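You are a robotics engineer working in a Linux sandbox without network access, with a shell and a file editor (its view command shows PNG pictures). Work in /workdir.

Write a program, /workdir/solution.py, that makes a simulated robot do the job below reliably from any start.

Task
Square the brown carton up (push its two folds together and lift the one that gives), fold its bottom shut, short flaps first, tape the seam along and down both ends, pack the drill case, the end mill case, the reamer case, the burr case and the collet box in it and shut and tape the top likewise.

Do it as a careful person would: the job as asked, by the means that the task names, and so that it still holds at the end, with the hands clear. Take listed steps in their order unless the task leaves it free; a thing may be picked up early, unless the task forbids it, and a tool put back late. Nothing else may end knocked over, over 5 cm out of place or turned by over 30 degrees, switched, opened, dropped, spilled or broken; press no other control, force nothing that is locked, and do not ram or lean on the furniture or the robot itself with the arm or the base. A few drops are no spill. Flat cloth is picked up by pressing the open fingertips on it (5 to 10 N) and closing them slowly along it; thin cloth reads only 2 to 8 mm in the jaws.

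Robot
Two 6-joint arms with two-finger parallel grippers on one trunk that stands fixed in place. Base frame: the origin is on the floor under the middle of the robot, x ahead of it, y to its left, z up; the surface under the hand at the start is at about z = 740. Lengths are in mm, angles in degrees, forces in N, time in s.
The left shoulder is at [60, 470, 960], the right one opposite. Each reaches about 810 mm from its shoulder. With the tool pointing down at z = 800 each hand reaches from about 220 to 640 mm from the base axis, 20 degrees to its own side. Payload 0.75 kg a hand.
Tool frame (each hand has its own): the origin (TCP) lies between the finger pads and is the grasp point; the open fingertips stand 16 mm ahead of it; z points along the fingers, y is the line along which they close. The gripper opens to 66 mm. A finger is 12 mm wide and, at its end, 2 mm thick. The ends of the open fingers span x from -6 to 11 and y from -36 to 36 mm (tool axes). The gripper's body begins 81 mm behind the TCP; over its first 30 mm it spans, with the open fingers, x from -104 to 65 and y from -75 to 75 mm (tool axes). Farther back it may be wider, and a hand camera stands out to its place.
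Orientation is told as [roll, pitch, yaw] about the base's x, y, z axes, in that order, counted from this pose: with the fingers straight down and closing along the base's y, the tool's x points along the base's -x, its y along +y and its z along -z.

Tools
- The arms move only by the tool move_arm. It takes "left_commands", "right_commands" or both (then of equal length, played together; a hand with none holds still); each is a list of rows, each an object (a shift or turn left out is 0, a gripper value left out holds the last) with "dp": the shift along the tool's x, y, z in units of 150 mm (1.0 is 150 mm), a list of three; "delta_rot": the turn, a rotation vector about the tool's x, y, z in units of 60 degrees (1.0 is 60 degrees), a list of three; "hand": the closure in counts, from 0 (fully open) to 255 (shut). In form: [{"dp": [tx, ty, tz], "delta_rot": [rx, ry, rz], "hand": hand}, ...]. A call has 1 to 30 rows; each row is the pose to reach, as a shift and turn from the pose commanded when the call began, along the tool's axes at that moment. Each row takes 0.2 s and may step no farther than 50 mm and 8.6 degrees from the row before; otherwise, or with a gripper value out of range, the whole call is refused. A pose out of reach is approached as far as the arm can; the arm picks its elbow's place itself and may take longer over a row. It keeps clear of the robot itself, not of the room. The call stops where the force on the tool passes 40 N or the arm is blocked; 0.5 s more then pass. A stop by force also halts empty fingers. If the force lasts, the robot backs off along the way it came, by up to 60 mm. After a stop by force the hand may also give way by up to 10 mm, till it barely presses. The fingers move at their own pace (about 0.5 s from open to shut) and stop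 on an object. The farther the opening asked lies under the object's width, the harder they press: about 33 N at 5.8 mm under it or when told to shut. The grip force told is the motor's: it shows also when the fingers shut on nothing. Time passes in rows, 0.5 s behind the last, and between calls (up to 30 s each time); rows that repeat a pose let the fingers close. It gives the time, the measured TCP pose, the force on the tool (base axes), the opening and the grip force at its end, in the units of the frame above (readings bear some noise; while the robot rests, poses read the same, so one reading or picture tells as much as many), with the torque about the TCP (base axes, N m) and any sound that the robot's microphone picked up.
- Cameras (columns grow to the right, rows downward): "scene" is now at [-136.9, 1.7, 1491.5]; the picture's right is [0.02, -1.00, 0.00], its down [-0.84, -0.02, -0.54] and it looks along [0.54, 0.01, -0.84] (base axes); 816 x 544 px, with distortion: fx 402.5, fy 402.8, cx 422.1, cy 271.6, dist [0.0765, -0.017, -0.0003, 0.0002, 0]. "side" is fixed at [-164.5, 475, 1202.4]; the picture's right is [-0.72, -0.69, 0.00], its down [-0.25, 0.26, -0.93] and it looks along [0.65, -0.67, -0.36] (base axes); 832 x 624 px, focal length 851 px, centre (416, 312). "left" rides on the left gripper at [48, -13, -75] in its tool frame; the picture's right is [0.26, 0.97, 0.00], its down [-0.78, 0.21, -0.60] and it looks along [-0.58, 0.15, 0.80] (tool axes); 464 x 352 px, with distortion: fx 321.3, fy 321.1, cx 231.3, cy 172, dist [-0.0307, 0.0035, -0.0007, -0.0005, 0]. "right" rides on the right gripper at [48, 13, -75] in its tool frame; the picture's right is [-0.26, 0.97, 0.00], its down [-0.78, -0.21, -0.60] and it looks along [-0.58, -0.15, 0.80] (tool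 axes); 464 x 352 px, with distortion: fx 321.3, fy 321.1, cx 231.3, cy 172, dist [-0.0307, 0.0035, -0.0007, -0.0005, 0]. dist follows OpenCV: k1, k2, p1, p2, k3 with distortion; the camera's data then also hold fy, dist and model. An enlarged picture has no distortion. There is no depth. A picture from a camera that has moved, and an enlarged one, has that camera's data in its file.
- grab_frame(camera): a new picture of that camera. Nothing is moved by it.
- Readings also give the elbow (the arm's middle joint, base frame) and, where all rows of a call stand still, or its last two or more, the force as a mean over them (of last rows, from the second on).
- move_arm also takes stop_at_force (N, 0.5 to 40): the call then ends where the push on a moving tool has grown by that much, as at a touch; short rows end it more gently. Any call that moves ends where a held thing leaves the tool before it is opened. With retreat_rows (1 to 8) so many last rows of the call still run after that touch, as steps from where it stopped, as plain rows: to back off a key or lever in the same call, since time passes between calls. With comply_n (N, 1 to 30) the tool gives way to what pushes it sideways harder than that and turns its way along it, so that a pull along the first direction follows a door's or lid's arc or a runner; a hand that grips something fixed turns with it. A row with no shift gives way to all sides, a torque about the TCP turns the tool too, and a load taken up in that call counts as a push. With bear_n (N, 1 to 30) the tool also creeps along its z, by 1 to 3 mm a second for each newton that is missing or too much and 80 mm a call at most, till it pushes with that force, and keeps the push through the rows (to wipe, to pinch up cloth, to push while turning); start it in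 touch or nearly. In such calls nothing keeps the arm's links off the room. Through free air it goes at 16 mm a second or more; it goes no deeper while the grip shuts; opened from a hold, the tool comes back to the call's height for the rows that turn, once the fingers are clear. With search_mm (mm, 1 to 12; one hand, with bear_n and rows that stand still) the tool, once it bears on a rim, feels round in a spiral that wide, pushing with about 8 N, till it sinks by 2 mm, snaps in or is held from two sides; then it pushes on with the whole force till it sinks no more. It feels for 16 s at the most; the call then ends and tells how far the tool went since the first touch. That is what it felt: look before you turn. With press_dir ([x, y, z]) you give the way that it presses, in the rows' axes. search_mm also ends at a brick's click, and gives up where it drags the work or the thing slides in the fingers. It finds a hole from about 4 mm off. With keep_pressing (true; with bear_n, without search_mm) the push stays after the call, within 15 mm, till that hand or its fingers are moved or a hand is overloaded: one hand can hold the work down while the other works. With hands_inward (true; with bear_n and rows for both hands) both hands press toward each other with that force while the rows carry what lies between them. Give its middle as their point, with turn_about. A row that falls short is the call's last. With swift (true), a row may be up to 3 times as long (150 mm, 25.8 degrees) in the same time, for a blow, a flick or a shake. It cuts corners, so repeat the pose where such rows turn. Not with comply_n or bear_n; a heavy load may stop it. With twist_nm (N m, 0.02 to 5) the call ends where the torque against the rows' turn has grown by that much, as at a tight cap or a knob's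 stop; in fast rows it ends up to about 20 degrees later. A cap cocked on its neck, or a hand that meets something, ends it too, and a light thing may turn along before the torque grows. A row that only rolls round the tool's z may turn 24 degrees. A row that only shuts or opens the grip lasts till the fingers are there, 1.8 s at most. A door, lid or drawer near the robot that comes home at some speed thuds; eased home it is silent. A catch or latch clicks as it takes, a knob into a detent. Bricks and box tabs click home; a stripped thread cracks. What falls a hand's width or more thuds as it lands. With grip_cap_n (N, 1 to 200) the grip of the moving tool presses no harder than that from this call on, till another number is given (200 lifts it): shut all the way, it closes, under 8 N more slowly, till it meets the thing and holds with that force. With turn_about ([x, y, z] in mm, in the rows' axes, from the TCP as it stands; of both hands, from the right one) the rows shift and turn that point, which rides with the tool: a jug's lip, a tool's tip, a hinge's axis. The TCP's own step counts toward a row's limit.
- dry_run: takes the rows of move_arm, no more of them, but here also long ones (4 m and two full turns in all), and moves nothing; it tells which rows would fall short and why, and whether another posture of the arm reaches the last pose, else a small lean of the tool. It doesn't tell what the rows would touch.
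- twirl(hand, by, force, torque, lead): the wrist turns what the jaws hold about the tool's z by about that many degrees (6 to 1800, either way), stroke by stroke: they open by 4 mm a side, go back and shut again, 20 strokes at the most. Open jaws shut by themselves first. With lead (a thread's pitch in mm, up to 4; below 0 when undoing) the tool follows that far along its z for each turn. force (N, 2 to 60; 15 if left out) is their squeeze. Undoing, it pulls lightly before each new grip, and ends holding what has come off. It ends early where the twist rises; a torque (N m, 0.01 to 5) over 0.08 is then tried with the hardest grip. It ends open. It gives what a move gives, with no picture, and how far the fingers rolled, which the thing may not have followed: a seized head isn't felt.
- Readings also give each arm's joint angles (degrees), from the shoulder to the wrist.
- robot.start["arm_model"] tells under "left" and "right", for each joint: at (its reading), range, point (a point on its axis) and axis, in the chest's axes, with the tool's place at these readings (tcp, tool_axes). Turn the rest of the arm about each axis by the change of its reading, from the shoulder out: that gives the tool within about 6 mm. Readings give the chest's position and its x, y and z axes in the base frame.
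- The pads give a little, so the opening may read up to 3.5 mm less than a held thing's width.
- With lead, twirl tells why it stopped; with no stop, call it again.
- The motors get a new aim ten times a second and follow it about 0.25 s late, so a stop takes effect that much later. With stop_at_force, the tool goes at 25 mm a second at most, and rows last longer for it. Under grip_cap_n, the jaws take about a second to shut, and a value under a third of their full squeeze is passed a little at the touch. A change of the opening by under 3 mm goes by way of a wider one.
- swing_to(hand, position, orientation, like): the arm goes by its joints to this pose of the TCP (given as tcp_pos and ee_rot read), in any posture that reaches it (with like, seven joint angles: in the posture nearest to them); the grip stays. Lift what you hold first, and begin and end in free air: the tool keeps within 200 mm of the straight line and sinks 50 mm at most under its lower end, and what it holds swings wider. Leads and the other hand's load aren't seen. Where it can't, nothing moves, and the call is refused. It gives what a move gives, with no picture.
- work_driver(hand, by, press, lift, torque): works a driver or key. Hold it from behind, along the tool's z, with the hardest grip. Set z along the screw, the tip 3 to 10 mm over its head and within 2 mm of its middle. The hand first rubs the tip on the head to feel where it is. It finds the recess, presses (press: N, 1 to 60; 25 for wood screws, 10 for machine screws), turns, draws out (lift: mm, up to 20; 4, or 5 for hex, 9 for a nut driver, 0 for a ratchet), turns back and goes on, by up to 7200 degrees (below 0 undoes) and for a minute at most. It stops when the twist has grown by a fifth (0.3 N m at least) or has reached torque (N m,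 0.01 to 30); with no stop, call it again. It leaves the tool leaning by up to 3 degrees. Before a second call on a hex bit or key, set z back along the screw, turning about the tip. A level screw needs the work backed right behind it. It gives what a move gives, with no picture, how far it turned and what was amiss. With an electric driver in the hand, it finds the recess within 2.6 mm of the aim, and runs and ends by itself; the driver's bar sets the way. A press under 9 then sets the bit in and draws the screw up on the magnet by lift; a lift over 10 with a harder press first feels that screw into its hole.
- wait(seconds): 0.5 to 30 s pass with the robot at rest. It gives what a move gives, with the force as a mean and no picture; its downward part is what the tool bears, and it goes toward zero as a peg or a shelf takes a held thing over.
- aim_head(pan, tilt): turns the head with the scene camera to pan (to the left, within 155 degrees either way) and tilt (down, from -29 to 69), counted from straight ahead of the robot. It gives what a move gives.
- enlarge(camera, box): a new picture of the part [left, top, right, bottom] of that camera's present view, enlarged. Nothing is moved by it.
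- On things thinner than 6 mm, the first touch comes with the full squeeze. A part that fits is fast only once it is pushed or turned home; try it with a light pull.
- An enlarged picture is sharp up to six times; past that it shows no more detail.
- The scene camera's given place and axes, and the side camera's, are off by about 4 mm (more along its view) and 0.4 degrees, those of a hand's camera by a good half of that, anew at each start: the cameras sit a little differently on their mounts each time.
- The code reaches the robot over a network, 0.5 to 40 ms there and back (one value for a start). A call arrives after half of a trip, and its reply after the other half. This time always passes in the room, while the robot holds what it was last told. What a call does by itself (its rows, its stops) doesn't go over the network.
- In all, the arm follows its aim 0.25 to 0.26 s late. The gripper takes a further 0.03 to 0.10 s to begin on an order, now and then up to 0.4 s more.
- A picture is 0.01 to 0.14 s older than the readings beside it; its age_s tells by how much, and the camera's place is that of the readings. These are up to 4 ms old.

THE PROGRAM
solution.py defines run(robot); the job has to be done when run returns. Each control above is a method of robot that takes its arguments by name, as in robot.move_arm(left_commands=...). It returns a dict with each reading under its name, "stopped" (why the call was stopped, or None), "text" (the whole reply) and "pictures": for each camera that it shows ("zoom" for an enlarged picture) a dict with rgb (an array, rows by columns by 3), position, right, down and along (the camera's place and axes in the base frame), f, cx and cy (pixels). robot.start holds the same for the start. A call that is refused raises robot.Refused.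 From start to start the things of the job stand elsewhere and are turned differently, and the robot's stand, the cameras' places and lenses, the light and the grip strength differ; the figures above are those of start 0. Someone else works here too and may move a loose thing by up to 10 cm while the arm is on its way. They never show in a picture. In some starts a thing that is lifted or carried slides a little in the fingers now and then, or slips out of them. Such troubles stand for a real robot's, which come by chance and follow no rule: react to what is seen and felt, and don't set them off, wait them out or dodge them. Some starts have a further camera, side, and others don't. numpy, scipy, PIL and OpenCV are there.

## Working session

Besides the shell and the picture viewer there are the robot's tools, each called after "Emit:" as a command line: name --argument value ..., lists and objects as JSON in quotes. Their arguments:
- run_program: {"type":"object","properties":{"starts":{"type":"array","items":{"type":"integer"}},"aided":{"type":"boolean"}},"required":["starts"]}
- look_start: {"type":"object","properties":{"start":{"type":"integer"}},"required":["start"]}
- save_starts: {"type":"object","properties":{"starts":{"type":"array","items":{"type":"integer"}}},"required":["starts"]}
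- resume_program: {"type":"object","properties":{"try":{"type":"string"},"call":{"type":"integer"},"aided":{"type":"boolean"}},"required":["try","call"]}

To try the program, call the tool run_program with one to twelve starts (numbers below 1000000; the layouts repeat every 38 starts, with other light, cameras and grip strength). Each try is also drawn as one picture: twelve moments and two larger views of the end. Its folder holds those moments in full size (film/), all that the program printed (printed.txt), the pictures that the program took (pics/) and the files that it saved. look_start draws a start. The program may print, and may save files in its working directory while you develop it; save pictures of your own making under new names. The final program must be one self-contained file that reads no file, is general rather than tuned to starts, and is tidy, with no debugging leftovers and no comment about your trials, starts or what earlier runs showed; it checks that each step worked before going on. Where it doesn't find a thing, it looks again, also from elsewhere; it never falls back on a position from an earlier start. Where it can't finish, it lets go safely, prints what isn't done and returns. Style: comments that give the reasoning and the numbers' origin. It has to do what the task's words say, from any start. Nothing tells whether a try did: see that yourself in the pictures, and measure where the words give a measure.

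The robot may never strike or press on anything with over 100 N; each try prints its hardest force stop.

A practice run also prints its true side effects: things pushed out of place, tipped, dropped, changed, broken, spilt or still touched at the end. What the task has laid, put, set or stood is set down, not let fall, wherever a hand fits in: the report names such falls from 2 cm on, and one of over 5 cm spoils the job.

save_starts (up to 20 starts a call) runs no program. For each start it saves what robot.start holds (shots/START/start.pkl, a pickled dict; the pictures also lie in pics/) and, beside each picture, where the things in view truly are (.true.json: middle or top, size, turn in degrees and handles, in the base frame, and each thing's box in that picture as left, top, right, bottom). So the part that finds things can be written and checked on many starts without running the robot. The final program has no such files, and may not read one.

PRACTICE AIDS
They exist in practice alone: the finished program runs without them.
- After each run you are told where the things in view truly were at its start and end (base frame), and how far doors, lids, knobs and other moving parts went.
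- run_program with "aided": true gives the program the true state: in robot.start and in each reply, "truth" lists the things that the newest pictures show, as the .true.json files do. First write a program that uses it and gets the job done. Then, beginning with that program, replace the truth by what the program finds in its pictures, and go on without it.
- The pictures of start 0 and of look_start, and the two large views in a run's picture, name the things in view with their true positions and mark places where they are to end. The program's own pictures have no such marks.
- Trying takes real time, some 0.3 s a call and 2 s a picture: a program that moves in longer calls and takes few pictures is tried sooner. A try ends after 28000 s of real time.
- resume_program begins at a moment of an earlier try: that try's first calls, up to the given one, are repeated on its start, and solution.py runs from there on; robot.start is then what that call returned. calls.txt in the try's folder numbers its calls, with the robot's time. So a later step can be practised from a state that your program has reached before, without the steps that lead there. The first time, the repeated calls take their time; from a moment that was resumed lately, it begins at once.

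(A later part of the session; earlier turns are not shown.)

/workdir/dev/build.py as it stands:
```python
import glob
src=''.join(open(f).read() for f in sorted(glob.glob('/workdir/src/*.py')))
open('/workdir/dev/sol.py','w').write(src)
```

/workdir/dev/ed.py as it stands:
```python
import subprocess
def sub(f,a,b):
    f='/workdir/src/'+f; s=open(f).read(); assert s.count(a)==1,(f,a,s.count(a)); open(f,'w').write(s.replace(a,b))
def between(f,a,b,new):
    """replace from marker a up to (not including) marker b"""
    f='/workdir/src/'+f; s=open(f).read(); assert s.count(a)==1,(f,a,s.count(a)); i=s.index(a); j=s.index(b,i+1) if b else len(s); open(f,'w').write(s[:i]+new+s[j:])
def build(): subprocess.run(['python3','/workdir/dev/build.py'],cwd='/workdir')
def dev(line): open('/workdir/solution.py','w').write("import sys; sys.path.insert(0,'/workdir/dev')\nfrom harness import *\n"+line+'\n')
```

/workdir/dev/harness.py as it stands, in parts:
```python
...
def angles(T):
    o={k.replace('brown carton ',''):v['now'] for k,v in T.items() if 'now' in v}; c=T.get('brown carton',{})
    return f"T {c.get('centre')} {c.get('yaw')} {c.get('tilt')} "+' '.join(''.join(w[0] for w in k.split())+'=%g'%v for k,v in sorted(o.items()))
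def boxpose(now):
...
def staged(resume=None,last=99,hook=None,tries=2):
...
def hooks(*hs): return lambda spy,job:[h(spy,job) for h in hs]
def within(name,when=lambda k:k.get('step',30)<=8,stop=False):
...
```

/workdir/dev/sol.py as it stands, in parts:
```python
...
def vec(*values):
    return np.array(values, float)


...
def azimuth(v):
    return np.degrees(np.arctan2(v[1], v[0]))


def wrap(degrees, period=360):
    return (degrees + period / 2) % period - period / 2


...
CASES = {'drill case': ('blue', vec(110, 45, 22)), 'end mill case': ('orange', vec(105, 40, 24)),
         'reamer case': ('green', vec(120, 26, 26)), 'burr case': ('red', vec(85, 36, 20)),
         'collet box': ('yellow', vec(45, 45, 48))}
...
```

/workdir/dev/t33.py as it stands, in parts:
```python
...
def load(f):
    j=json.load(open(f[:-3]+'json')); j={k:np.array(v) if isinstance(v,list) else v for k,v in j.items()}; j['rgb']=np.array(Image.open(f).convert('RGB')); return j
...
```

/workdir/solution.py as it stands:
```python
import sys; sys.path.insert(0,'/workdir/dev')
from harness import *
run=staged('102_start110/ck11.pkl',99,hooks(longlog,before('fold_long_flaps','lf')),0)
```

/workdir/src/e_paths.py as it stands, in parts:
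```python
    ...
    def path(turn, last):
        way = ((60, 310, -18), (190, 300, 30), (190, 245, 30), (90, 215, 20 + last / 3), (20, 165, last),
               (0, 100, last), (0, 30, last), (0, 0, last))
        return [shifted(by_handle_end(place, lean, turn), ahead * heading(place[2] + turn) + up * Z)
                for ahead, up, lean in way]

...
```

```bash
cd /workdir; cut -c1-220 runs/103_start110/log.txt; sed -n 75,104p src/e_paths.py
```

```text
  [474] fold_short_flaps [433.0, -48.0, 790.0] -43.0 90 btf=-73.3 bw=90.9 rtf=88.6 rw=89.1
[474] saved lf
[480]  bbf=90 btf=-73.3 fbf=90 ftf=-82.3 lbf=89.7 ltf=60.2 rtf=88.5 box [-3.7  0.4 -0.1] -0 0 lag [ 0.   1.3 -1.3] [-1.3 -1.4  0.7] F 0 0
[482]  bbf=90 btf=-68.5 fbf=90 ftf=-67.9 lbf=89.7 ltf=60.2 rtf=88.5 box [-3.1 -5.  -0.1] 1 0 lag [-3.1 -1.3 11.5] [ 0.7 -3.8  1.7] F 0 0
[484]  bbf=90 btf=-63.2 fbf=90 ftf=-67.8 lbf=89.7 ltf=60.2 rtf=88.5 box [-3.  -6.2 -0.1] 1 0 lag [-1.5  1.2  3.2] [ 0.1  1.3 -0.4] F 0 0
[486]  bbf=90 btf=-58.5 fbf=90 ftf=-60.4 ltf=60.2 rtf=88.5 box [-3.  -6.2 -0.2] 1 0 lag [ 2.9  0.7 -8.9] [ 0.5  4.3 -2.7] F 4 4
[488]  bbf=90 btf=-55.8 fbf=90 ftf=-57.6 ltf=60.2 rtf=88.5 box [-3.  -6.2 -0.2] 1 0 lag [ 2.4  1.  -5.3] [-0.2  3.9 -3.2] F 1 3
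[490]  bbf=90 btf=-52.7 fbf=90 ftf=-53.8 ltf=60.2 rtf=88.5 box [-3.  -6.2 -0.2] 1 0 lag [ 2.1  3.  -1.8] [-0.1  2.1 -1. ] F 1 1
[492]  bbf=90 btf=-46.2 fbf=90 ftf=-46.9 ltf=60.2 rtf=88.5 box [-3.  -6.2 -0.2] 1 0 lag [ 1.7  4.3 -1.6] [-0.5  2.3 -2.4] F 1 1
[494]  bbf=90 btf=-40 fbf=90 ftf=-38.8 ltf=60.2 rtf=88.5 box [-3.  -6.2 -0.2] 1 0 lag [ 1.4  4.7 -1.4] [-0.1  2.1 -2.2] F 1 1
[496]  bbf=90 btf=-32 fbf=90 ftf=-31.2 ltf=60.2 rtf=88.5 box [-3.  -6.2 -0.2] 1 0 lag [0.9 4.8 0.8] [-0.2  2.3 -2. ] F 1 1
[498]  bbf=90 btf=-24.3 fbf=90 ftf=-19.3 ltf=60.2 rtf=88.5 box [-3.  -6.2 -0.2] 1 0 lag [0.6 2.4 1.4] [-0.5  2.3 -2.4] F 2 1
[500]  bbf=90 btf=-16.7 fbf=90 ftf=-6.5 ltf=60.2 rtf=88.5 box [-3.  -6.2 -0.2] 1 0 lag [ 0.8  0.4 -1.4] [ 0.   2.5 -2.3] F 3 1
[502]  bbf=90 btf=-7.7 fbf=90 ftf=2.7 ltf=60.2 rtf=88.5 box [-3.  -6.2 -0.2] 1 0 lag [ 0.4  1.  -2.5] [-0.6  3.2 -4.9] F 3 1
[504]  bbf=90 btf=2.2 fbf=90 ftf=3.8 ltf=60.2 rtf=88.5 box [-3.  -6.2 -0.2] 1 0 lag [ 2.7 10.2 -1.9] [-1.6  3.7 -5.6] F 3 1
[506]  bbf=90 btf=2.5 fbf=90 ftf=3.8 ltf=60.2 rtf=88.5 box [-3.  -6.2 -0.2] 1 0 lag [ 2.2  9.5 -2.3] [-1.6  3.7 -5.6] F 4 1
[508]  bbf=90 btf=6.7 fbf=90 ftf=3.8 ltf=60.2 rtf=88.5 box [-2.7 -1.2 -0.2] 3 0 lag [ 0.8  2.6 -3.1] [-1.2  3.8 -5.6] F 6 1
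[510]  bbf=90 btf=6.9 ftf=3.9 ltf=60.3 rbf=89.7 rtf=88.5 box [-3.6 -6.3 -0.1] 6 0 lag [ 4.1 18.5 -5.8] [ 0.4 -0.1 -2.9] F 6 1
[512]  bbf=90 btf=6.9 ftf=3.9 ltf=60.3 rbf=89.7 rtf=88.5 box [-3.7 -6.2 -0.1] 6 0 lag [ 4.3 17.6 -6.4] [ 0.5 -0.  -3.2] F 9 1
[514]  bbf=90 btf=6.9 ftf=4 ltf=60.4 rbf=89.7 rtf=88.5 box [-3.7 -6.2 -0.1] 6 0 lag [ 4.  17.  -5.8] [ 0.4 -0.4 -2.3] F 12 2
  [515] NOTE  stopped in row 3 (left hand): the arm was blocked; the commanded pose is now the measured one
  at seal:2271 > f:101 > f:169 > f:148 > fold_long_flaps:2061
Trying to fold and tape its top: stopped in row 3 (left hand): the arm was blocked; the commanded pose is now the measured one.
== [516] TROUBLE t=1046 cpu=41 heard 
    [436.0, -36.0, 790.0] -37.0 90 bbf=90 btf=6.8 bw=90.9 ftf=3.5 ltf=60.5 lw=89.1 rbf=89.7 rtf=88.5 rw=89.1
    true [391.  -97.7 789.9] yaw -37.1 up [-0.  0.  1.] th 89.1 | seen [ 379.1 -102.   137.     1.   838.    90.    90.   -71.4  -66.3]
== [517] FAILED t=1046 cpu=42 heard 
    [436.0, -36.0, 790.0] -37.0 90 bbf=90 btf=6.8 bw=90.9 ftf=3.5 ltf=60.5 lw=89.1 rbf=89.7 rtf=88.5 rw=89.1
    true [391.  -97.7 789.9] yaw -37.1 up [-0.  0.  1.] th 89.1 | seen [ 379.1 -102.   137.     1.   838.    90.    90.   -71.4  -66.3]
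    R = leaning(way, 12, 90) @ rot(Y, -4)
    return tip_at(hinge + inward * way + (height - 3) * Z, R, push[0] * way - push[1] * Z,
                  side=np.sign(R[:, 1] @ way) * 28)


def short_flaps(carton):
    """Pairs of poses that fold the right hand's short flap and then the left one's, with the 4 N
    that a crease takes. Pushed at once, only the weaker would give, and the carton would slide.
    So the other hand backs the wall meanwhile: the left from outside with its inner finger, and
    the right, whose flap is down by then, with its outer one."""
    left, right = (partial(short_flap, carton, hand) for hand in HANDS)
    arc = [(50 * sin(angle) - 4 * cos(angle), 50 * cos(angle), (4 * cos(angle), 4 * sin(angle)))
           for angle in range(0, 106, 15)]
    pairs = [(left(-35, 85), right(-35, 85)), (left(-24, -8), right(-22, 50)), (left(-6, -8), right(-4, 50))]
    pairs += [(left(-6, -8, (max(how[2][0], 0), 0)), right(*how)) for how in arc]
    pairs += [(left(*how), right(52, -15, (0, 3))) for how in ((-20, -5), (-22, 50), (-4, 50))]
    pairs += [(left(*how), right(52, -15, (max(how[2][0], 0), 3))) for how in arc]
    return pairs + [(left(*how), right(*how)) for how in ((46, -20, (0, 2)), (36, -36))]


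def on_flap(carton, side, angle, radius, gap=0):
    """The point `gap` off the outer face of a flap at an angle, and that face's normal."""
    hinge, _, inward = carton.sides[side]
    normal = Z * sin(angle) - inward * cos(angle)
    return hinge + inward + radius * (Z * cos(angle) + inward * sin(angle)) + (2 + gap) * normal, normal


NEAR, FAR = 2, 3
```

```bash
cd /workdir; grep -n "CASES = " -B6 -A12 src/*.py | cut -c1-160; grep -n "def in_carton" -B22 -A22 src/*.py | cut -c1-170; grep -n "^LONG\|^PACKING\|^FOLDING\|DEPTH" src/a_model.py src/c_vision.py src/e_paths.py | head
```

```text
src/c_vision.py-134-        return [point for point, area in zip(points, stats[1:, 4])
src/c_vision.py-135-                if area > least * self.scale(point) ** 2 and 150 < point[0] < 800]
src/c_vision.py-136-
src/c_vision.py-137-
src/c_vision.py-138-# The cases in the order of packing: colour, and length, width and height. A white label covers
src/c_vision.py-139-# four fifths of each lid's length and width.
src/c_vision.py:140:CASES = {'drill case': ('blue', vec(110, 45, 22)), 'end mill case': ('orange', vec(105, 40, 24)),
src/c_vision.py-141-         'reamer case': ('green', vec(120, 26, 26)), 'burr case': ('red', vec(85, 36, 20)),
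src/c_vision.py-142-         'collet box': ('yellow', vec(45, 45, 48))}
src/c_vision.py-143-
src/c_vision.py-144-
src/c_vision.py-145-def case_solids(name, roll):
src/c_vision.py-146-    """A case that lies rolled about its length by 0, 90 or 180 degrees: its body, a little more
src/c_vision.py-147-    than that, its upper face and its label."""
src/c_vision.py-148-    size, turn = CASES[name][1], rot(X, roll)
src/c_vision.py-149-    extent = np.abs(turn @ size)
src/c_vision.py-150-    middle = extent * Z / 2
src/c_vision.py-151-    return (block(middle, extent), block(middle, extent + 12), block(2 * middle, extent * (1, 1, 0)),
src/c_vision.py-152-            middle + block(size * Z / 2, size * (0.8, 0.75, 0)) @ turn.T)
src/e_paths.py-216-    and sideways until one is 3 mm over the table and the other 6 mm under the lid."""
src/e_paths.py-217-    size, slot = CASES[name][1], SLOTS[name]
src/e_paths.py-218-    turns = range(0, 360, 90 if size[0] == size[1] else 180)
src/e_paths.py-219-    if packing:
src/e_paths.py-220-        return [Grasp(turn, slot.lean, 0, slot.ahead) for turn in turns]
src/e_paths.py-221-    most = min(24, np.degrees((size[2] - 9) / (size[1] + 16)))
src/e_paths.py-222-    return [Grasp(turn, lean, k * most, ahead) for k in (0, -0.5, 0.5, -1, 1)
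src/e_paths.py-223-            for ahead in {0, -slot.ahead, slot.ahead} for lean in range(-20, 51, 10) for turn in turns]
src/e_paths.py-224-
src/e_paths.py-225-
src/e_paths.py-226-def in_hand(name, grasp):
src/e_paths.py-227-    """The tool in the axes of a case whose x is the way of the lean, from its underside's middle."""
src/e_paths.py-228-    size = CASES[name][1]
src/e_paths.py-229-    height = max(8, size[2] - 30, 3 + (size[1] / 2 + 8) * abs(sin(grasp.sideways)))
src/e_paths.py-230-    return tip_at(vec(grasp.ahead, 0, height), rot(X, grasp.sideways) @ leaning(X, grasp.lean))
src/e_paths.py-231-
src/e_paths.py-232-
src/e_paths.py-233-def on_table(name, grasp, place):
src/e_paths.py-234-    tool, turn = in_hand(name, grasp), rot(Z, place[2] + grasp.turn)
src/e_paths.py-235-    return Pose(vec(*place[:2], TABLE) + turn @ tool.p, turn @ tool.R)
src/e_paths.py-236-
src/e_paths.py-237-
src/e_paths.py:238:def in_carton(name, grasp, carton, height=0, share=1):
src/e_paths.py-239-    """The tool with a case `height` over its slot; with `share` 0, level over the middle."""
src/e_paths.py-240-    along, across, rest, tilt = SLOTS[name][:4]
src/e_paths.py-241-    up = Z * cos(share * tilt) + carton.along * sin(share * tilt)
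src/e_paths.py-242-    frame = np.column_stack([-carton.across, np.cross(carton.across, up), up])
src/e_paths.py-243-    height += rest - (DEPTH - 4) + CASES[name][1][1] / 2 * abs(sin(share * tilt))
src/e_paths.py-244-    middle = carton.rim + share * along * carton.along + across * carton.across + height * Z
src/e_paths.py-245-    tool = in_hand(name, grasp)
src/e_paths.py-246-    return Pose(middle + frame @ tool.p, frame @ tool.R)
src/e_paths.py-247-
src/e_paths.py-248-
src/e_paths.py-249-def drawing(hand, point, way, lean, roll):
src/e_paths.py-250-    """The shut fingertips come down on a point and draw it along `way`, pressing with 6 N. They
src/e_paths.py-251-    lean away from the shoulder, which lengthens the arm's reach, and follow the forearm as it
src/e_paths.py-252-    steepens, which keeps the wrist off its singularity."""
src/e_paths.py-253-    out = unit((point - SHOULDER[hand]) * (1, 1, 0))
src/e_paths.py-254-    first, last = (leaning(out, angle, roll) for angle in (lean, lean + 0.2 * way @ out))
src/e_paths.py-255-    return [tip_at(point + 70 * Z - 15 * out, first), tip_at(point + 15 * Z, first), tip_at(point, first, -6 * Z),
src/e_paths.py-256-            tip_at(point + way, last, -6 * Z), tip_at(point + way + 15 * Z, last), tip_at(point + way + 70 * Z, last)]
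src/e_paths.py-257-
src/e_paths.py-258-
src/e_paths.py-259-def case_box(name, place, beside=0):
src/e_paths.py-260-    size = CASES[name][1]
src/c_vision.py:267:LONG, SHORT, DEPTH = 200.0, 150.0, 96.0
src/c_vision.py:268:LONG_FLAP, SHORT_FLAP = 75.0, 70.0
src/c_vision.py:270:SHEET = block((0, 0, 5), (LONG + SHORT, DEPTH + 2 * LONG_FLAP, 6))      # all of it, lying flat
src/c_vision.py:384:        corners = [i * (LONG / 2 + 3.5) * X + j * wall + k * (DEPTH / 2 + LONG_FLAP) * Y
src/e_paths.py:11:FOLDING = Carton(382, -105, 138, 0, ON_FLAPS, (0, 0, 0, 0))
src/e_paths.py:12:PACKING = Carton(352, 0, 92, 0, UPRIGHT, (0, 0, -70, -70))
src/e_paths.py:243:    height += rest - (DEPTH - 4) + CASES[name][1][1] / 2 * abs(sin(share * tilt))
```

```bash
cd /workdir; sed -n 1,218p src/f_plan.py
```

```text
# ---------------------------------------------------------------------------------------------
# Planning

def gun_boxes(place):
    return [Box(placed(vec(*middle), place, GUN_HEIGHT), rot(Z, place[2]), vec(*size) / 2)
            for middle, size in GUN_SHAPE]


def gun_route(start, end, grip, obstacles):
    """Joint angles that carry the gun directly and as low as gives it 20 mm of room; shoulder and
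    elbow bend away from the even glide for that."""
    def score(route):
        poses = [chain(RIGHT, a + k * (b - a))[0] for a, b in zip([start] + route, route) for k in (0.5, 1)]
        guns = [pose.p + (GUN_POINTS - grip.p) @ grip.R @ pose.R.T for pose in poses[:-1]]
        return min(20, *(clearance(gun, obstacles) for gun in guns)) - 0.04 * np.mean(guns, (0, 1))[2]

    ways = np.linspace(start, end, 5)[1:-1]
    return max(([q + k * vec(0, shoulder, elbow, 0, 0, 0) for q, k in zip(ways, (1, 1, 0.6))] + [end]
                for shoulder in range(0, -25, -4) for elbow in range(-6, 25, 6)), key=score)


def flat_sweep(places):
    """Points that the flat carton passes when it is dragged through places."""
    return np.vstack([placed(FLAT, a + k * (b - a)) for a, b in zip(places, places[1:])
                      for k in np.linspace(0, 1, 2 + int(np.abs(b - a) @ (1, 1, 3) / 30))])


def stirred(start, via, end):
    """Places that turn the flat carton at `via`. Two fingertips have too little grip to turn it
    on the spot; while it slides in small circles, the table hardly resists 15 degrees a round."""
    count = 12 * int(np.ceil(abs(end[2] - start[2]) / 15))
    circles = [vec(*via[:2], start[2] + (end[2] - start[2]) * k / count) + 18 * heading(30 * k)
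               for k in range(count)]
    return [start, *circles, end]


def plan_drag(start, obstacles):
    """Places that take the flat carton to where it is squared, with its left fold to the left.
    It is turned where there is room, and kept to the right as far as the gun lets the right
    hand work there, since that leaves more of the table to the cases."""
    start, best = vec(*start[:2], wrap(start[2] + 90) - 90), (-np.inf, None)
    for end in (vec(x, y, -90) for y in range(-250, -124, 25) for x in (400, 380, 420, 440)):
        room = min(clearance(hand_points(beside_folds(end, 0)[1], 0), obstacles),
                   clearance(placed(FLAT, end), obstacles), 25)
        cost = 0.04 * (end[1] + 250) + 0.03 * abs(end[0] - 400)
        for share in (0.5, 1, 0) if room - cost > best[0] else ():
            via = (start + share * (end - start))[:2]
            places = [start, vec(*via, start[2]), vec(*via, -90), end]
            score = min(room, clearance(flat_sweep(places), obstacles)) - cost
            best = max(best, (score, places), key=lambda option: option[0])
    return best[1]


def best_drawing(options, outline, obstacles):
    """Of (hand, point, way), the hand and path with the most room for it and for the outline of
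    what it draws, or None."""
    best = -4, None
    for hand, point, way in options:
        room = min(12, clearance(outline + way, obstacles))
        for lean, roll in ((lean, roll) for lean in (20, 30, 38, 44, 48) for roll in (0, 90, -90)):
            path = drawing(hand, point, way, lean, roll)
            score = min(room, *(ease(hand, pose, 0, obstacles) for pose in path)) - lean / 20
            best = max(best, (score, (hand, path)), key=lambda option: option[0])
    return best[1]


def drawing_gun(place, obstacles):
    """A gun that stands on edge is drawn across by its roll and falls flat, on its plate if there
    is room. One that lies flat is drawn nearer by its handle, or else by its roll."""
    frame = gun_frame(place)
    roll, outline = carried(GUN_PARTS[1][0], frame).mean(0), carried(GUN_POINTS, frame)
    if abs(place[3]) == 90:
        options = [(RIGHT, roll + 55 * Z, side * 60 * frame.R[:, 2]) for side in (-1, 1)]
        return best_drawing(options, outline, obstacles)
    for point in (carried(vec(-110, -17.5, 0), frame) + 12 * Z, roll + 26 * Z):
        ways = [80 * heading(azimuth(SHOULDER[RIGHT] - point) + turn) for turn in (0, -30, 30, -60, 60)]
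        if plan := best_drawing([(RIGHT, point, way) for way in ways], outline, obstacles):
            return plan
    return None


def hanging_gun(place, obstacles):
    """For a gun that lies flat: from over its handle's end down to it, and up till it hangs;
    or None."""
    def path(turn, lean, share):
        pose = by_handle_end(place, lean, turn)
        way = share * 200 * heading(place[2]) + (1 - share) * 150 * unit((SHOULDER[RIGHT] - pose.p) * (1, 1, 0))
        return [shifted(pose, 70 * Z), pose, shifted(pose, 45 * Z), shifted(pose, 320 * Z + way)]

    def room(poses):
        return min(margin(RIGHT, poses, postures(RIGHT, poses[0])[0][0]),
                   *(ease(RIGHT, pose, 50, obstacles) for pose in poses), 12)

    best = max((path(turn, lean, share) for turn in (0, 12, -12) for lean in (0, 15, -15, 30, -30, 45, -45)
                for share in (0.7, 0.35, 0)), key=room)
    return best if room(best) > -4 else None


def traffic(drag, gun):
    """Points that the carton, the gun or a hand will pass near the table."""
    lying = lying_middle(vec(*drag[-1][:2], 0, 0)) + 75 * Y
    cartons = [FOLDING._replace(height=UPRIGHT), PACKING]
    pairs = [squaring(drag[-1], angle) for angle in (0, 40, 90)]
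    pairs += [standing_up(lying, 90, 0, gap=gap) for gap in (0, 25)]
    pairs += [turning_over(carton.rim - DEPTH / 2 * Z, carton.yaw, 0, gap=gap)
              for carton in cartons for gap in (0, 25)]
    points = [hand_points(pose, 60) for pair in pairs for pose in pair]
    points += [flat_sweep(stirred(drag[0], drag[1], drag[-1])), hand_points(on_gun(gun), 60)]
    points += [placed(GUN_POINTS, gun, GUN_HEIGHT)]
    points += [placed(lattice((-105, 105), (-80, 80), (0, 0)), vec(*cartons[0][:3]) * k
                      + vec(*cartons[1][:3]) * (1 - k)) for k in (0, 0.5, 1)]
    return np.vstack(points)


class Layout:
    """The cases on the table: how to hold them, and where to put them out of the way. Each
    choice is rated by its least room (mm), up to what is ample."""
    AMPLE = 12
    FINGER = 14                             # what an open finger takes up beside a case
    SIDES = {LEFT: range(400, -60, -15), RIGHT: range(-760, -400, 15)}

    def __init__(self, table, fixed, passing, cases):
        self.table, self.fixed, self.cases = table, fixed, cases
        self.room = {name: table.room(passing[passing[:, 2] < TABLE + size[2] + 15])
                     for name, (_, size) in CASES.items()}
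        self.carton = []                    # its boxes as it is now
        self.carry = 100                    # how high a case is lifted to pass over the rest
        self.parked = set()

    def others(self, name, beside=0):
        return [case_box(other, place, beside) for other, place in self.cases.items() if other != name]

    def obstacles(self, name):
        return self.fixed + self.carton + self.others(name)

    def aside(self, name, place):
        return self.room[name][self.table.cells(footprint(name, place))].min() - 12

    def apart(self, name, place):
        return min(clearance(footprint(name, place, self.FINGER), self.obstacles(name)),
                   clearance(footprint(name, place), self.others(name, self.FINGER)))

    def packable(self, name, place):
        return self.packing(name, place, PACKING)[0] - 4        # the carton is set down within 4 mm

    def in_the_way(self, name):
        return self.aside(name, self.cases[name]) < -3

    def to_move(self):
        """The cases in the carton's way, and once those that would be hard to pack; leftmost first."""
        return [name for name, place in sorted(self.cases.items(), key=lambda item: -item[1][1])
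                if self.in_the_way(name) or name not in self.parked and self.packable(name, place) < 0]

    def hold_room(self, name, place, hand, grasp, obstacles, height):
        room = self.AMPLE
        for pose in lifting(hand, on_table(name, grasp, place), height):
            room = room if room < -50 else min(room, ease(hand, pose, CASES[name][1][1] + 16, obstacles))
        return room

    def packing(self, name, place, carton):
        """The room, hand and grasp that are best for taking a case from a place into the carton."""
        obstacles = carton_boxes(carton) + self.fixed + self.others(name)
        return max(((self.hold_room(name, place, hand, grasp, obstacles, 190), hand, grasp)
                    for hand in HANDS for grasp in grasps(name, packing=True)), key=lambda option: option[0])

    def holds(self, name, place, hand, options):
        """Those grasps that serve at a place, the roomiest and plainest first."""
        obstacles = self.obstacles(name)
        rooms = {grasp: self.hold_room(name, place, hand, grasp, obstacles, self.carry) for grasp in options}
        return sorted((grasp for grasp in options if rooms[grasp] > -4),
                      key=lambda grasp: np.abs(grasp[1:]) @ (0.1, 0.5, 0.1) - rooms[grasp])

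    def best_place(self, name, hand, options, xs, ys, tests):
        best, move = 0, None
        for place in (vec(x, y, yaw) for yaw in (90, 0, 135, 45) for x in xs for y in ys):
            room = self.AMPLE - 4
            for test in tests:
                room = room if room <= best else min(room, test(name, place))
            for turned in (place, place + (0, 0, 180)) if room > best else ():
                for grasp in self.holds(name, turned, hand, options)[:1]:
                    best, move = room, (hand, grasp, turned)
        return move

    def all_holds(self, name):
        holds = {hand: self.holds(name, self.cases[name], hand, grasps(name, packing=False))[:8] for hand in HANDS}
        return {hand: options for hand, options in holds.items() if options}

    def parking(self, name):
        """The hand, grasp and place for moving a case, or None. Each hand fills its own side from
        the far corner on. Failing that, a case that is in the way goes where it will have to be
        moved again: within the other hand's reach, or to wait for room near the carton."""
        holds = self.all_holds(name)
        sides = [(hand, range(590, 240, -15), self.SIDES[hand]) for hand in holds]
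        searches = [(*side, (self.aside, self.apart, self.packable)) for side in sides]
        if len(holds) == 1:
            searches.append((*holds, range(400, 480, 15), (0, -15, 15, -30, 30), (self.apart,)))
        if self.in_the_way(name):
            searches += [(*side, (self.aside, self.apart)) for side in sides]
        moves = (self.best_place(name, hand, holds[hand], *where) for hand, *where in searches)
        return next(filter(None, moves), None)

    def drawing_near(self, name):
        """For a case that no grasp reaches. Drawn by its nearer end, it also swings into line."""
        size, options = CASES[name][1], []
        ends = placed(np.array([(k * (size[0] / 2 - 16), 0, size[2]) for k in (-1, 1)]), self.cases[name])
        for turn, hand in ((turn, hand) for turn in (0, -25, 25, -50, 50) for hand in HANDS):
            point = min(ends, key=lambda end: np.linalg.norm(end - SHOULDER[hand]))
            options.append((hand, point, 65 * heading(azimuth(SHOULDER[hand] - point) + turn)))
        return best_drawing(options, footprint(name, self.cases[name]), self.obstacles(name))

    def toppling(self, name):
        """For a case that stands on its narrow side: drawn across by its top, it falls flat."""
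        place = self.cases[name]
        point = vec(*place[:2], TABLE + CASES[name][1][1])
        return best_drawing([(hand, point, 35 * heading(place[2] + turn)) for hand in HANDS for turn in (90, -90)],
                            footprint(name, place), self.obstacles(name))
```

```bash
cd /workdir; sed -n 192,216p src/e_paths.py; sed -n 60,77p src/e_paths.py; cat > dev/t44.py <<'EOF'
import sys,glob,pickle; sys.path.insert(0,'/workdir/dev')
from harness import *
for run in sys.argv[1:]:
  for d in sorted(glob.glob(f'/workdir/runs/{run}*')):
    try: P=pickle.load(open(d+'/pics.pkl','rb')); n=pickle.load(open(d+'/ck11.pkl','rb'))[0]
    except Exception as e: continue
    for k,cam,now,q in P:
        if k==n:
            b=boxpose(now); R=b[1]; al=R[:,0]*np.sign(R[1,0]); ac=np.cross(Z,al)
            s=d[-12:]
            for name in CASES:
                c=now.get(name)
                if c: v=vec(*c['centre'])-b[0]; s+=f" | {name[:4]} {v@al:4.0f} {v@ac:4.0f} {c['centre'][2]:.0f} y{wrap(c['yaw']-azimuth(al)+45,90)-45 if False else wrap(c['yaw']-azimuth(al),90):3.0f} t{c.get('tilt')}"
                else: s+=f" | {name[:4]} ?"
            print(s)
EOF
python3 dev/t44.py 091 09[2-9] 10
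```

```text
    lever, force = frame @ (ROLLER - grip.p), push[0] * carton.along + push[1] * Z
    return Pose(carton.rim + along * carton.along + height * Z - lever, frame @ grip.R,
                np.r_[force, np.cross(lever / 1000, force)])


# ---------------------------------------------------------------------------------------------
# Where the hands go with the cases

# Each case lies across the carton. Its place along and across, and the height of what it rests
# on: only flat cases lie at the ends, where the short flaps have to be bent down to stay shut.
# Then its tilt while it is put in, and the fingers' lean and place ahead of its middle: with
# these the gripper's rail, camera and mount pass the walls and flaps by 13 mm or more.
Slot = namedtuple('Slot', 'along across rest tilt lean ahead')
SLOTS = {'drill case': Slot(-56, -8, 0, 26, 18, 26), 'end mill case': Slot(56, -8, 0, -26, 18, 26),
         'reamer case': Slot(0, -5, 0, 0, 12, 24), 'burr case': Slot(0, 22, 26, 0, 6, 22),
         'collet box': Slot(0, -46, 26, 0, 18, 0)}

# A way to hold a case: the turn from the case's length to the way in which the fingers lean,
# that lean and one to the side, and how far they are ahead of its middle.
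Grasp = namedtuple('Grasp', 'turn lean sideways ahead')


def grasps(name, packing):
    """When a case is only moved on the table, the fingers may lean until the camera nears it,
    and sideways until one is 3 mm over the table and the other 6 mm under the lid."""
def standing_up(middle, yaw, roll, push=0, gap=0):
    """A quarter turn takes the top, which lies away from the robot, down."""
    return holding(middle, yaw, roll, 22 * cos(roll), push, gap)


def turning_over(middle, yaw, roll, push=0, gap=0):
    """A half turn from roll 180 to 0. The pitch keeps the left wrist over the table and within
    its range."""
    return holding(middle, yaw, roll, np.interp(cos(roll), [-1, 1], [-42, 35]), push, gap)


def short_flap(carton, hand, inward, height, push=(0, 0)):
    """A hand, open by 56 mm, with its inner finger at a place measured from its short flap's
    crease, pushing inward and down. The other finger stays outside the wall."""
    hinge, _, way = carton.sides[HANDS.index(hand)]
    R = leaning(way, 12, 90) @ rot(Y, -4)
    return tip_at(hinge + inward * way + (height - 3) * Z, R, push[0] * way - push[1] * Z,
                  side=np.sign(R[:, 1] @ way) * 28)Traceback (most recent call last):
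  File "/workdir/dev/t44.py", line 9, in <module>
    b=boxpose(now); R=b[1]; al=R[:,0]*np.sign(R[1,0]); ac=np.cross(Z,al)
                      ~^^^
TypeError: 'NoneType' object is not subscriptable
```

```bash
cd /workdir; cat > dev/t44.py <<'EOF'
import sys,glob,pickle; sys.path.insert(0,'/workdir/dev')
from harness import *
for run in sys.argv[1:]:
  for d in sorted(glob.glob(f'/workdir/runs/{run}*')):
    try: P=pickle.load(open(d+'/pics.pkl','rb')); n=pickle.load(open(d+'/ck11.pkl','rb'))[0]
    except Exception as e: continue
    now={}
    for k,cam,nw,q in P:
        if n-6<=k<=n: now.update(nw)
    b=boxpose(now)
    if b is None: continue
    R=b[1]; al=R[:,0]*np.sign(R[1,0]); ac=np.cross(Z,al)
    s=d[-12:]
    for name in CASES:
        c=now.get(name)
        if c: v=vec(*c['centre'])-b[0]; s+=f" | {name[:4]} {v@al:4.0f} {v@ac:4.0f} {c['centre'][2]:.0f} y{wrap(c['yaw']-azimuth(al),90):3.0f} t{c.get('tilt')}"
        else: s+=f" | {name[:4]} ?"
    print(s)
EOF
python3 dev/t44.py 07 08 09 10
```

```text
/082_start47 | dril  -58  -10 758 y  3 t0 | end    58  -14 759 y -0 t0 | ream   -4   -9 757 y  2 t0 | burr    2   20 780 y -2 t0 | coll    6  -42 802 y  1 t39
102_start108 | dril  -58   -3 758 y  0 t0 | end    57   -9 759 y -4 t0 | ream   -3   -6 757 y -1 t0 | burr    5   20 780 y  0 t0 | coll    5  -53 793 y -1 t0
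102_start109 | dril  -50   -6 758 y -0 t0 | end    59   -6 759 y  5 t0 | ream    5   -6 757 y  2 t0 | burr   -0   25 780 y  4 t0 | coll    5  -53 794 y -0 t0
102_start112 | dril  -52   -8 758 y  1 t0 | end    57   -2 759 y -2 t0 | ream    4   -2 757 y -1 t0 | burr    1   22 780 y  2 t0 | coll    3  -47 794 y  0 t0
102_start113 | dril  -57   -6 758 y -2 t0 | end    56    3 759 y  2 t0 | ream   -3   -5 757 y  2 t0 | burr    1   27 780 y  2 t0 | coll   -0  -43 793 y -0 t0
102_start125 | dril  -53   -6 758 y -1 t0 | end    55   -6 759 y  4 t0 | ream    3   -2 757 y -1 t0 | burr   -1   32 780 y  1 t0 | coll    1  -41 801 y -0 t27
```

```bash
cd /workdir; cat > dev/t45.py <<'EOF'
import sys,glob,pickle; sys.path.insert(0,'/workdir/dev')
from harness import *
d=glob.glob(f'/workdir/runs/{sys.argv[1]}')[0]; lo,hi=int(sys.argv[2]),int(sys.argv[3])
P=pickle.load(open(d+'/pics.pkl','rb'))
for k,cam,now,q in P:
    if not lo<=k<=hi: continue
    b=boxpose(now)
    if b is None: continue
    R=b[1]; al=R[:,0]*np.sign(R[1,0]); ac=np.cross(Z,al)
    s=f'{k} {b[0][:2]} {azimuth(al):.0f} '+' '.join(a for a in angles(now).split() if a[:3] in('ltf','rtf'))
    for name in CASES:
        c=now.get(name)
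        if c: v=vec(*c['centre'])-b[0]; s+=f" | {name[:4]} {v@al:4.0f} {v@ac:4.0f} {c['centre'][2]:.0f} y{wrap(c['yaw']-azimuth(al),90):3.0f} t{c.get('tilt')}"
    print(s)
EOF
python3 dev/t45.py 102_start110 425 510; echo; python3 dev/t45.py 103_start110 425 484; echo;  python3 dev/t45.py 102_start113 510 590; ls runs/103_start110/pics | head -30
```

```text
431 [348.9  -0.1] 93 ltf=0 | dril  -53  -10 758 y -2 t0 | end    54   -6 759 y  0 t0 | ream    1    1 757 y  2 t0 | burr    3   27 780 y -3 t0 | coll  315 -244 952 y-40 t0
447 [348.9  -0. ] 93 ltf=0 rtf=0 | dril  -53  -10 758 y -2 t0 | end    54   -6 759 y  0 t0 | ream    1    1 757 y  2 t0 | burr    3   26 780 y -3 t0 | coll    3  -49 794 y  0 t0
456 [ 382.8 -107.8] 137 rtf=0 | dril  -54  -10 758 y -2 t0 | end    54   -6 759 y  1 t0 | ream    1   -0 757 y  3 t0 | burr    3   26 780 y -3 t0 | coll    2  -50 794 y  1 t0
457 [ 382.8 -107.8] 137 rtf=0 | dril  -54  -10 758 y -2 t0 | end    54   -6 759 y  1 t0 | ream    1   -0 757 y  3 t0 | burr    3   26 780 y -3 t0 | coll    2  -50 794 y  1 t0
462 [ 383. -108.] 137 ltf=0 rtf=0 | dril  -53  -10 758 y -2 t0 | end    54   -6 759 y  1 t0 | ream    1   -0 757 y  3 t0 | burr    3   26 780 y -3 t0 | coll    2  -50 794 y  1 t0
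473 [ 381.8 -106.3] 137 rtf=86.6 | dril  -53   -9 758 y -2 t0 | end    54   -6 759 y  1 t0 | ream    1    1 756 y  2 t0 | burr    2   26 779 y -3 t0 | coll    2  -49 793 y  1 t0
474 [ 381.8 -106.3] 137 rtf=86.6 | dril  -53   -9 758 y -2 t0 | end    54   -6 759 y  1 t0 | ream    1    1 756 y  2 t0 | burr    2   26 779 y -3 t0 | coll    2  -49 793 y  1 t0
475 [ 381.8 -106.3] 137 rtf=86.6 | dril  -53   -9 758 y -2 t0 | end    54   -6 759 y  1 t0 | ream    1    1 756 y  2 t0 | burr    2   26 779 y -3 t0 | coll    2  -49 793 y  1 t0
478 [ 381.8 -106.5] 137 ltf=84.7 rtf=86.6 | dril  -53   -9 758 y -2 t0 | end    55   -6 759 y  1 t0 | ream    2    1 756 y  2 t0 | burr    3   26 779 y -3 t0 | coll    2  -49 793 y  1 t0
508 [ 398.5 -103. ] 131 ltf=94.9 rtf=96.3 | dril  -54   -8 758 y -2 t0 | end    54   -5 759 y  1 t0 | ream    1    1 756 y  2 t0 | burr    2   27 779 y -3 t0 | coll    2  -49 793 y  1 t0
509 [ 398.6 -103. ] 131 ltf=94.9 rtf=96.3 | dril  -54   -8 758 y -2 t0 | end    54   -5 759 y  1 t0 | ream    1    1 756 y  2 t0 | burr    2   27 779 y -3 t0 | coll    3  -49 793 y  1 t0

447 [352.  -4.] 92 ltf=0 rtf=-0 | dril  -52   -9 758 y  0 t0 | end    58   -7 759 y  1 t0 | ream    4   -2 757 y  3 t0 | burr    8   26 780 y -2 t0 | coll    6  -51 793 y -1 t0
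456 [ 382.5 -106.6] 138 rtf=-0 | dril  -53   -8 758 y  0 t0 | end    57   -8 759 y  1 t0 | ream    4   -2 757 y  2 t0 | burr    7   26 780 y -2 t0 | coll    5  -51 793 y -1 t0
457 [ 382.5 -106.6] 138 rtf=-0 | dril  -53   -8 758 y  0 t0 | end    57   -8 759 y  1 t0 | ream    4   -2 757 y  2 t0 | burr    7   26 780 y -2 t0 | coll    5  -51 793 y -1 t0
462 [ 383.  -106.5] 137 ltf=0 rtf=-0 | dril  -52   -8 758 y  1 t0 | end    58   -7 759 y  2 t0 | ream    5   -2 757 y  3 t0 | burr    7   26 780 y -1 t0 | coll    6  -51 793 y -0 t0
473 [ 381.4 -104.8] 137 rtf=88.6 | dril  -52   -8 758 y  1 t0 | end    57   -7 759 y  2 t0 | ream    3   -2 756 y  3 t0 | burr    7   26 779 y -2 t0 | coll    5  -51 793 y -0 t0
474 [ 381.4 -104.8] 137 rtf=88.6 | dril  -52   -8 758 y  1 t0 | end    57   -7 759 y  2 t0 | ream    3   -2 756 y  3 t0 | burr    7   26 779 y -2 t0 | coll    5  -51 793 y -0 t0
475 [ 381.4 -104.8] 137 rtf=88.6 | dril  -52   -8 758 y  1 t0 | end    57   -7 759 y  2 t0 | ream    3   -2 756 y  3 t0 | burr    7   26 779 y -2 t0 | coll    5  -51 793 y -0 t0
478 [ 381.5 -104.8] 137 ltf=60.3 rtf=88.6 | dril  -52   -8 758 y  1 t0 | end    57   -6 759 y  2 t0 | ream    4   -2 756 y  3 t0 | burr    8   26 779 y -2 t0 | coll    5  -51 793 y  0 t0
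480 [ 381.5 -104.8] 137 ltf=60.2 rtf=88.5 | dril  -52   -8 758 y  1 t0 | end    57   -6 759 y  2 t0 | ream    4   -2 756 y  3 t0 | burr    7   26 779 y -2 t0 | coll    5  -51 793 y  0 t0
482 [ 384.8 -100.5] 138 ltf=60.2 rtf=88.5 | dril  -53   -8 758 y  1 t0 | end    58   -6 759 y  1 t0 | ream    4   -1 756 y  2 t0 | burr    8   27 779 y -3 t0 | coll    6  -51 793 y -1 t0
484 [385.5 -99.5] 138 ltf=60.2 rtf=88.5 | dril  -53   -8 758 y  1 t0 | end    58   -6 759 y  2 t0 | ream    3   -2 756 y  3 t0 | burr    7   27 779 y -2 t0 | coll    5  -51 793 y  0 t0

517 [348.6   0.2] 91 ltf=0 | dril  -57   -6 758 y -2 t0 | end    56    3 759 y  2 t0 | ream   -3   -5 757 y  2 t0 | burr    1   27 780 y  2 t0 | coll   -0  -43 793 y -0 t0
518 [348.6   0.2] 91 ltf=0 | dril  -57   -6 758 y -2 t0 | end    56    3 759 y  2 t0 | ream   -3   -5 757 y  2 t0 | burr    1   27 780 y  2 t0 | coll   -0  -43 793 y -0 t0
519 [348.6   0.2] 91 ltf=0 | dril  -57   -6 758 y -2 t0 | end    56    3 759 y  2 t0 | ream   -3   -5 757 y  2 t0 | burr    1   27 780 y  2 t0 | coll   -0  -43 793 y -0 t0
520 [348.6   0.2] 91 ltf=0 | dril  -57   -6 758 y -2 t0 | end    56    3 759 y  2 t0 | ream   -3   -5 757 y  2 t0 | burr    1   27 780 y  2 t0 | coll   -0  -43 793 y -0 t0
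521 [348.6   0.2] 91 ltf=0 | dril  -57   -6 758 y -2 t0 | end    56    3 759 y  2 t0 | ream   -3   -5 757 y  2 t0 | burr    1   27 780 y  2 t0 | coll   -0  -43 793 y -0 t0
526 [348.5   0.5] 91 ltf=0 rtf=-0 | dril  -58   -6 758 y -2 t0 | end    56    3 759 y  2 t0 | ream   -4   -5 757 y  2 t0 | burr    1   26 780 y  2 t0 | coll   -1  -43 793 y -0 t0
535 [ 384.7 -108.7] 139 rtf=-0 | dril  -59   -6 758 y -4 t0 | end    54    1 759 y  0 t0 | ream   -5   -6 756 y  0 t0 | burr    1   25 779 y  0 t0 | coll   -3  -44 793 y -2 t0
536 [ 384.7 -108.7] 139 rtf=-0 | dril  -59   -6 758 y -4 t0 | end    54    1 759 y  0 t0 | ream   -5   -6 756 y  0 t0 | burr    1   25 779 y  0 t0 | coll   -3  -44 793 y -2 t0
541 [ 385.8 -108.2] 137 ltf=0 rtf=-0 | dril  -58   -6 758 y -2 t0 | end    55    3 759 y  2 t0 | ream   -4   -5 756 y  2 t0 | burr    1   27 779 y  2 t0 | coll   -1  -43 793 y -0 t0
552 [ 383.1 -105.5] 137 rtf=85.8 | dril  -59   -6 758 y -2 t0 | end    55    3 759 y  2 t0 | ream   -5   -5 756 y  1 t0 | burr   -0   27 779 y  2 t0 | coll   -2  -43 793 y -1 t0
553 [ 383.1 -105.5] 137 rtf=85.8 | dril  -59   -6 758 y -2 t0 | end    55    3 759 y  2 t0 | ream   -5   -5 756 y  1 t0 | burr   -0   27 779 y  2 t0 | coll   -2  -43 793 y -1 t0
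554 [ 383.1 -105.5] 137 rtf=85.8 | dril  -59   -6 758 y -2 t0 | end    55    3 759 y  2 t0 | ream   -5   -5 756 y  1 t0 | burr   -0   27 779 y  2 t0 | coll   -2  -43 793 y -1 t0
557 [ 383.2 -105.7] 137 ltf=84.7 rtf=85.8 | dril  -58   -6 758 y -2 t0 | end    55    3 759 y  2 t0 | ream   -5   -5 756 y  1 t0 | burr    0   27 779 y  2 t0 | coll   -2  -43 793 y -1 t0
589 [ 400.  -101.6] 132 ltf=93 rtf=95.5 | dril  -58   -7 758 y -4 t0 | end    55    4 759 y  1 t0 | ream   -4   -5 756 y  0 t0 | burr    2   27 779 y  0 t0 | coll   -2  -44 793 y -2 t0
590 [ 400.  -101.6] 132 ltf=93 rtf=95.5 | dril  -58   -7 758 y -4 t0 | end    55    4 759 y  1 t0 | ream   -4   -5 756 y  0 t0 | burr    2   27 779 y  0 t0 | coll   -2  -44 793 y -2 t0
492_zoom.json
492_zoom.png
493_zoom.json
493_zoom.png
494_zoom.json
494_zoom.png
495_zoom.json
495_zoom.png
499_zoom.json
499_zoom.png
509_zoom.json
509_zoom.png
510_zoom.json
510_zoom.png
515_zoom.json
515_zoom.png
527_zoom.json
527_zoom.png
528_zoom.json
528_zoom.png
529_zoom.json
529_zoom.png
532_zoom.json
532_zoom.png
534_zoom.json
534_zoom.png
536_zoom.json
536_zoom.png
538_zoom.json
538_zoom.png
```

```bash
cd /workdir/dev; python3 - <<EOF
from ed import *
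dev("run=staged('102_start110/ck11.pkl',99,hooks(within('fold_short_flaps',lambda k:k.get('step',30)<=8 or 'jaws' in k and k['jaws'] and len(k['jaws'])==2,stop=True)),0)")
EOF
```

```text
(no output)
```

Emit:
resume_program --try "102_start110" --call 440 --aided true

```text
start 110: the program ran to its end; ended at 1038 s after 95 calls; force stops 0; side effects: none; picture: runs/104_start110/film.png
truly, at the start (base frame, mm): brown carton middle [416.0, -64.0, 742.0], turned -77.0 degrees; drill case middle [472.0, 144.0, 751.0], turned -87.0 degrees; brown carton inside top [375.0, -74.0, 818.0], turned -77.0 degrees; end mill case middle [502.0, 323.0, 752.0], turned -127.0 degrees; reamer case middle [638.0, 231.0, 753.0], turned 14.0 degrees; burr case middle [320.0, 191.0, 750.0], turned -66.0 degrees; collet box middle [614.0, 320.0, 764.0], turned -37.0 degrees; brown carton left bottom flap middle [330.0, -58.0, 748.0], turned to 0.0 degrees (shut 90.0, open 0.0); brown carton front bottom flap middle [332.0, -84.0, 742.0], turned to 0.0 degrees (shut 90.0, open 0.0); brown carton left wall middle [411.0, -40.0, 748.0], turned to 2.0 degrees (shut 90.0, open 0.0); brown carton back bottom flap middle [366.0, -230.0, 751.0], turned to 0.0 degrees (shut 90.0, open 0.0); brown carton left top flap middle [491.0, -21.0, 748.0], turned to 0.0 degrees (shut 90.0, open 0.0); brown carton back wall middle [450.0, -210.0, 751.0], turned to 178.0 degrees (shut 90.0, open 0.0); brown carton front top flap middle [500.0, -45.0, 742.0], turned to 0.0 degrees (shut 90.0, open 0.0); brown carton back top flap middle [534.0, -191.0, 751.0], turned to 0.0 degrees (shut 90.0, open 0.0)
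truly, at the end (base frame, mm): brown carton middle [433.0, -49.0, 790.0], turned -43.0 degrees; drill case middle [425.0, -136.0, 758.0], turned 48.0 degrees; end mill case middle [344.0, -62.0, 759.0], turned -131.0 degrees; reamer case middle [380.0, -102.0, 756.0], turned -131.0 degrees; burr case middle [358.0, -120.0, 779.0], turned -136.0 degrees; collet box middle [413.0, -66.0, 793.0], turned 46.0 degrees; blue tape gun middle [560.0, -468.0, 769.0], turned 6.0 degrees; brown carton back top flap middle [304.0, -189.0, 849.0], turned to -73.3 degrees (shut 90.0, open 0.0); brown carton right top flap middle [427.0, -150.0, 835.0], turned to 89.3 degrees (shut 90.0, open 0.0); brown carton right wall middle [455.0, -176.0, 790.0], turned to 89.1 degrees (shut 90.0, open 0.0)
truly, parts that move: brown carton left bottom flap turns from 90 (shut) to 0 (open) degrees: 0 at the start, 0 to 89.9 on the way, 89.7 at the end; brown carton front bottom flap turns from 90 (shut) to 0 (open) degrees: 0 at the start, 0 to 90.2 on the way, 90 at the end; brown carton left wall turns from 90 (shut) to 0 (open) degrees: 2 at the start, 2 to 89.1 on the way, 89.1 at the end; brown carton back bottom flap turns from 90 (shut) to 0 (open) degrees: 0 at the start, 0 to 90.2 on the way, 90 at the end; brown carton left top flap turns from 90 (shut) to 0 (open) degrees: 0 at the start, 0 to 102 on the way, 60.5 at the end; brown carton back wall turns from 90 (shut) to 0 (open) degrees: 178 at the start, 90.9 to 178 on the way, 90.9 at the end; brown carton front top flap turns from 90 (shut) to 0 (open) degrees: 0 at the start, -67.8 to 0 on the way, -67.7 at the end; brown carton back top flap turns from 90 (shut) to 0 (open) degrees: 0 at the start, -73.4 to 0 on the way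, -73.3 at the end
```

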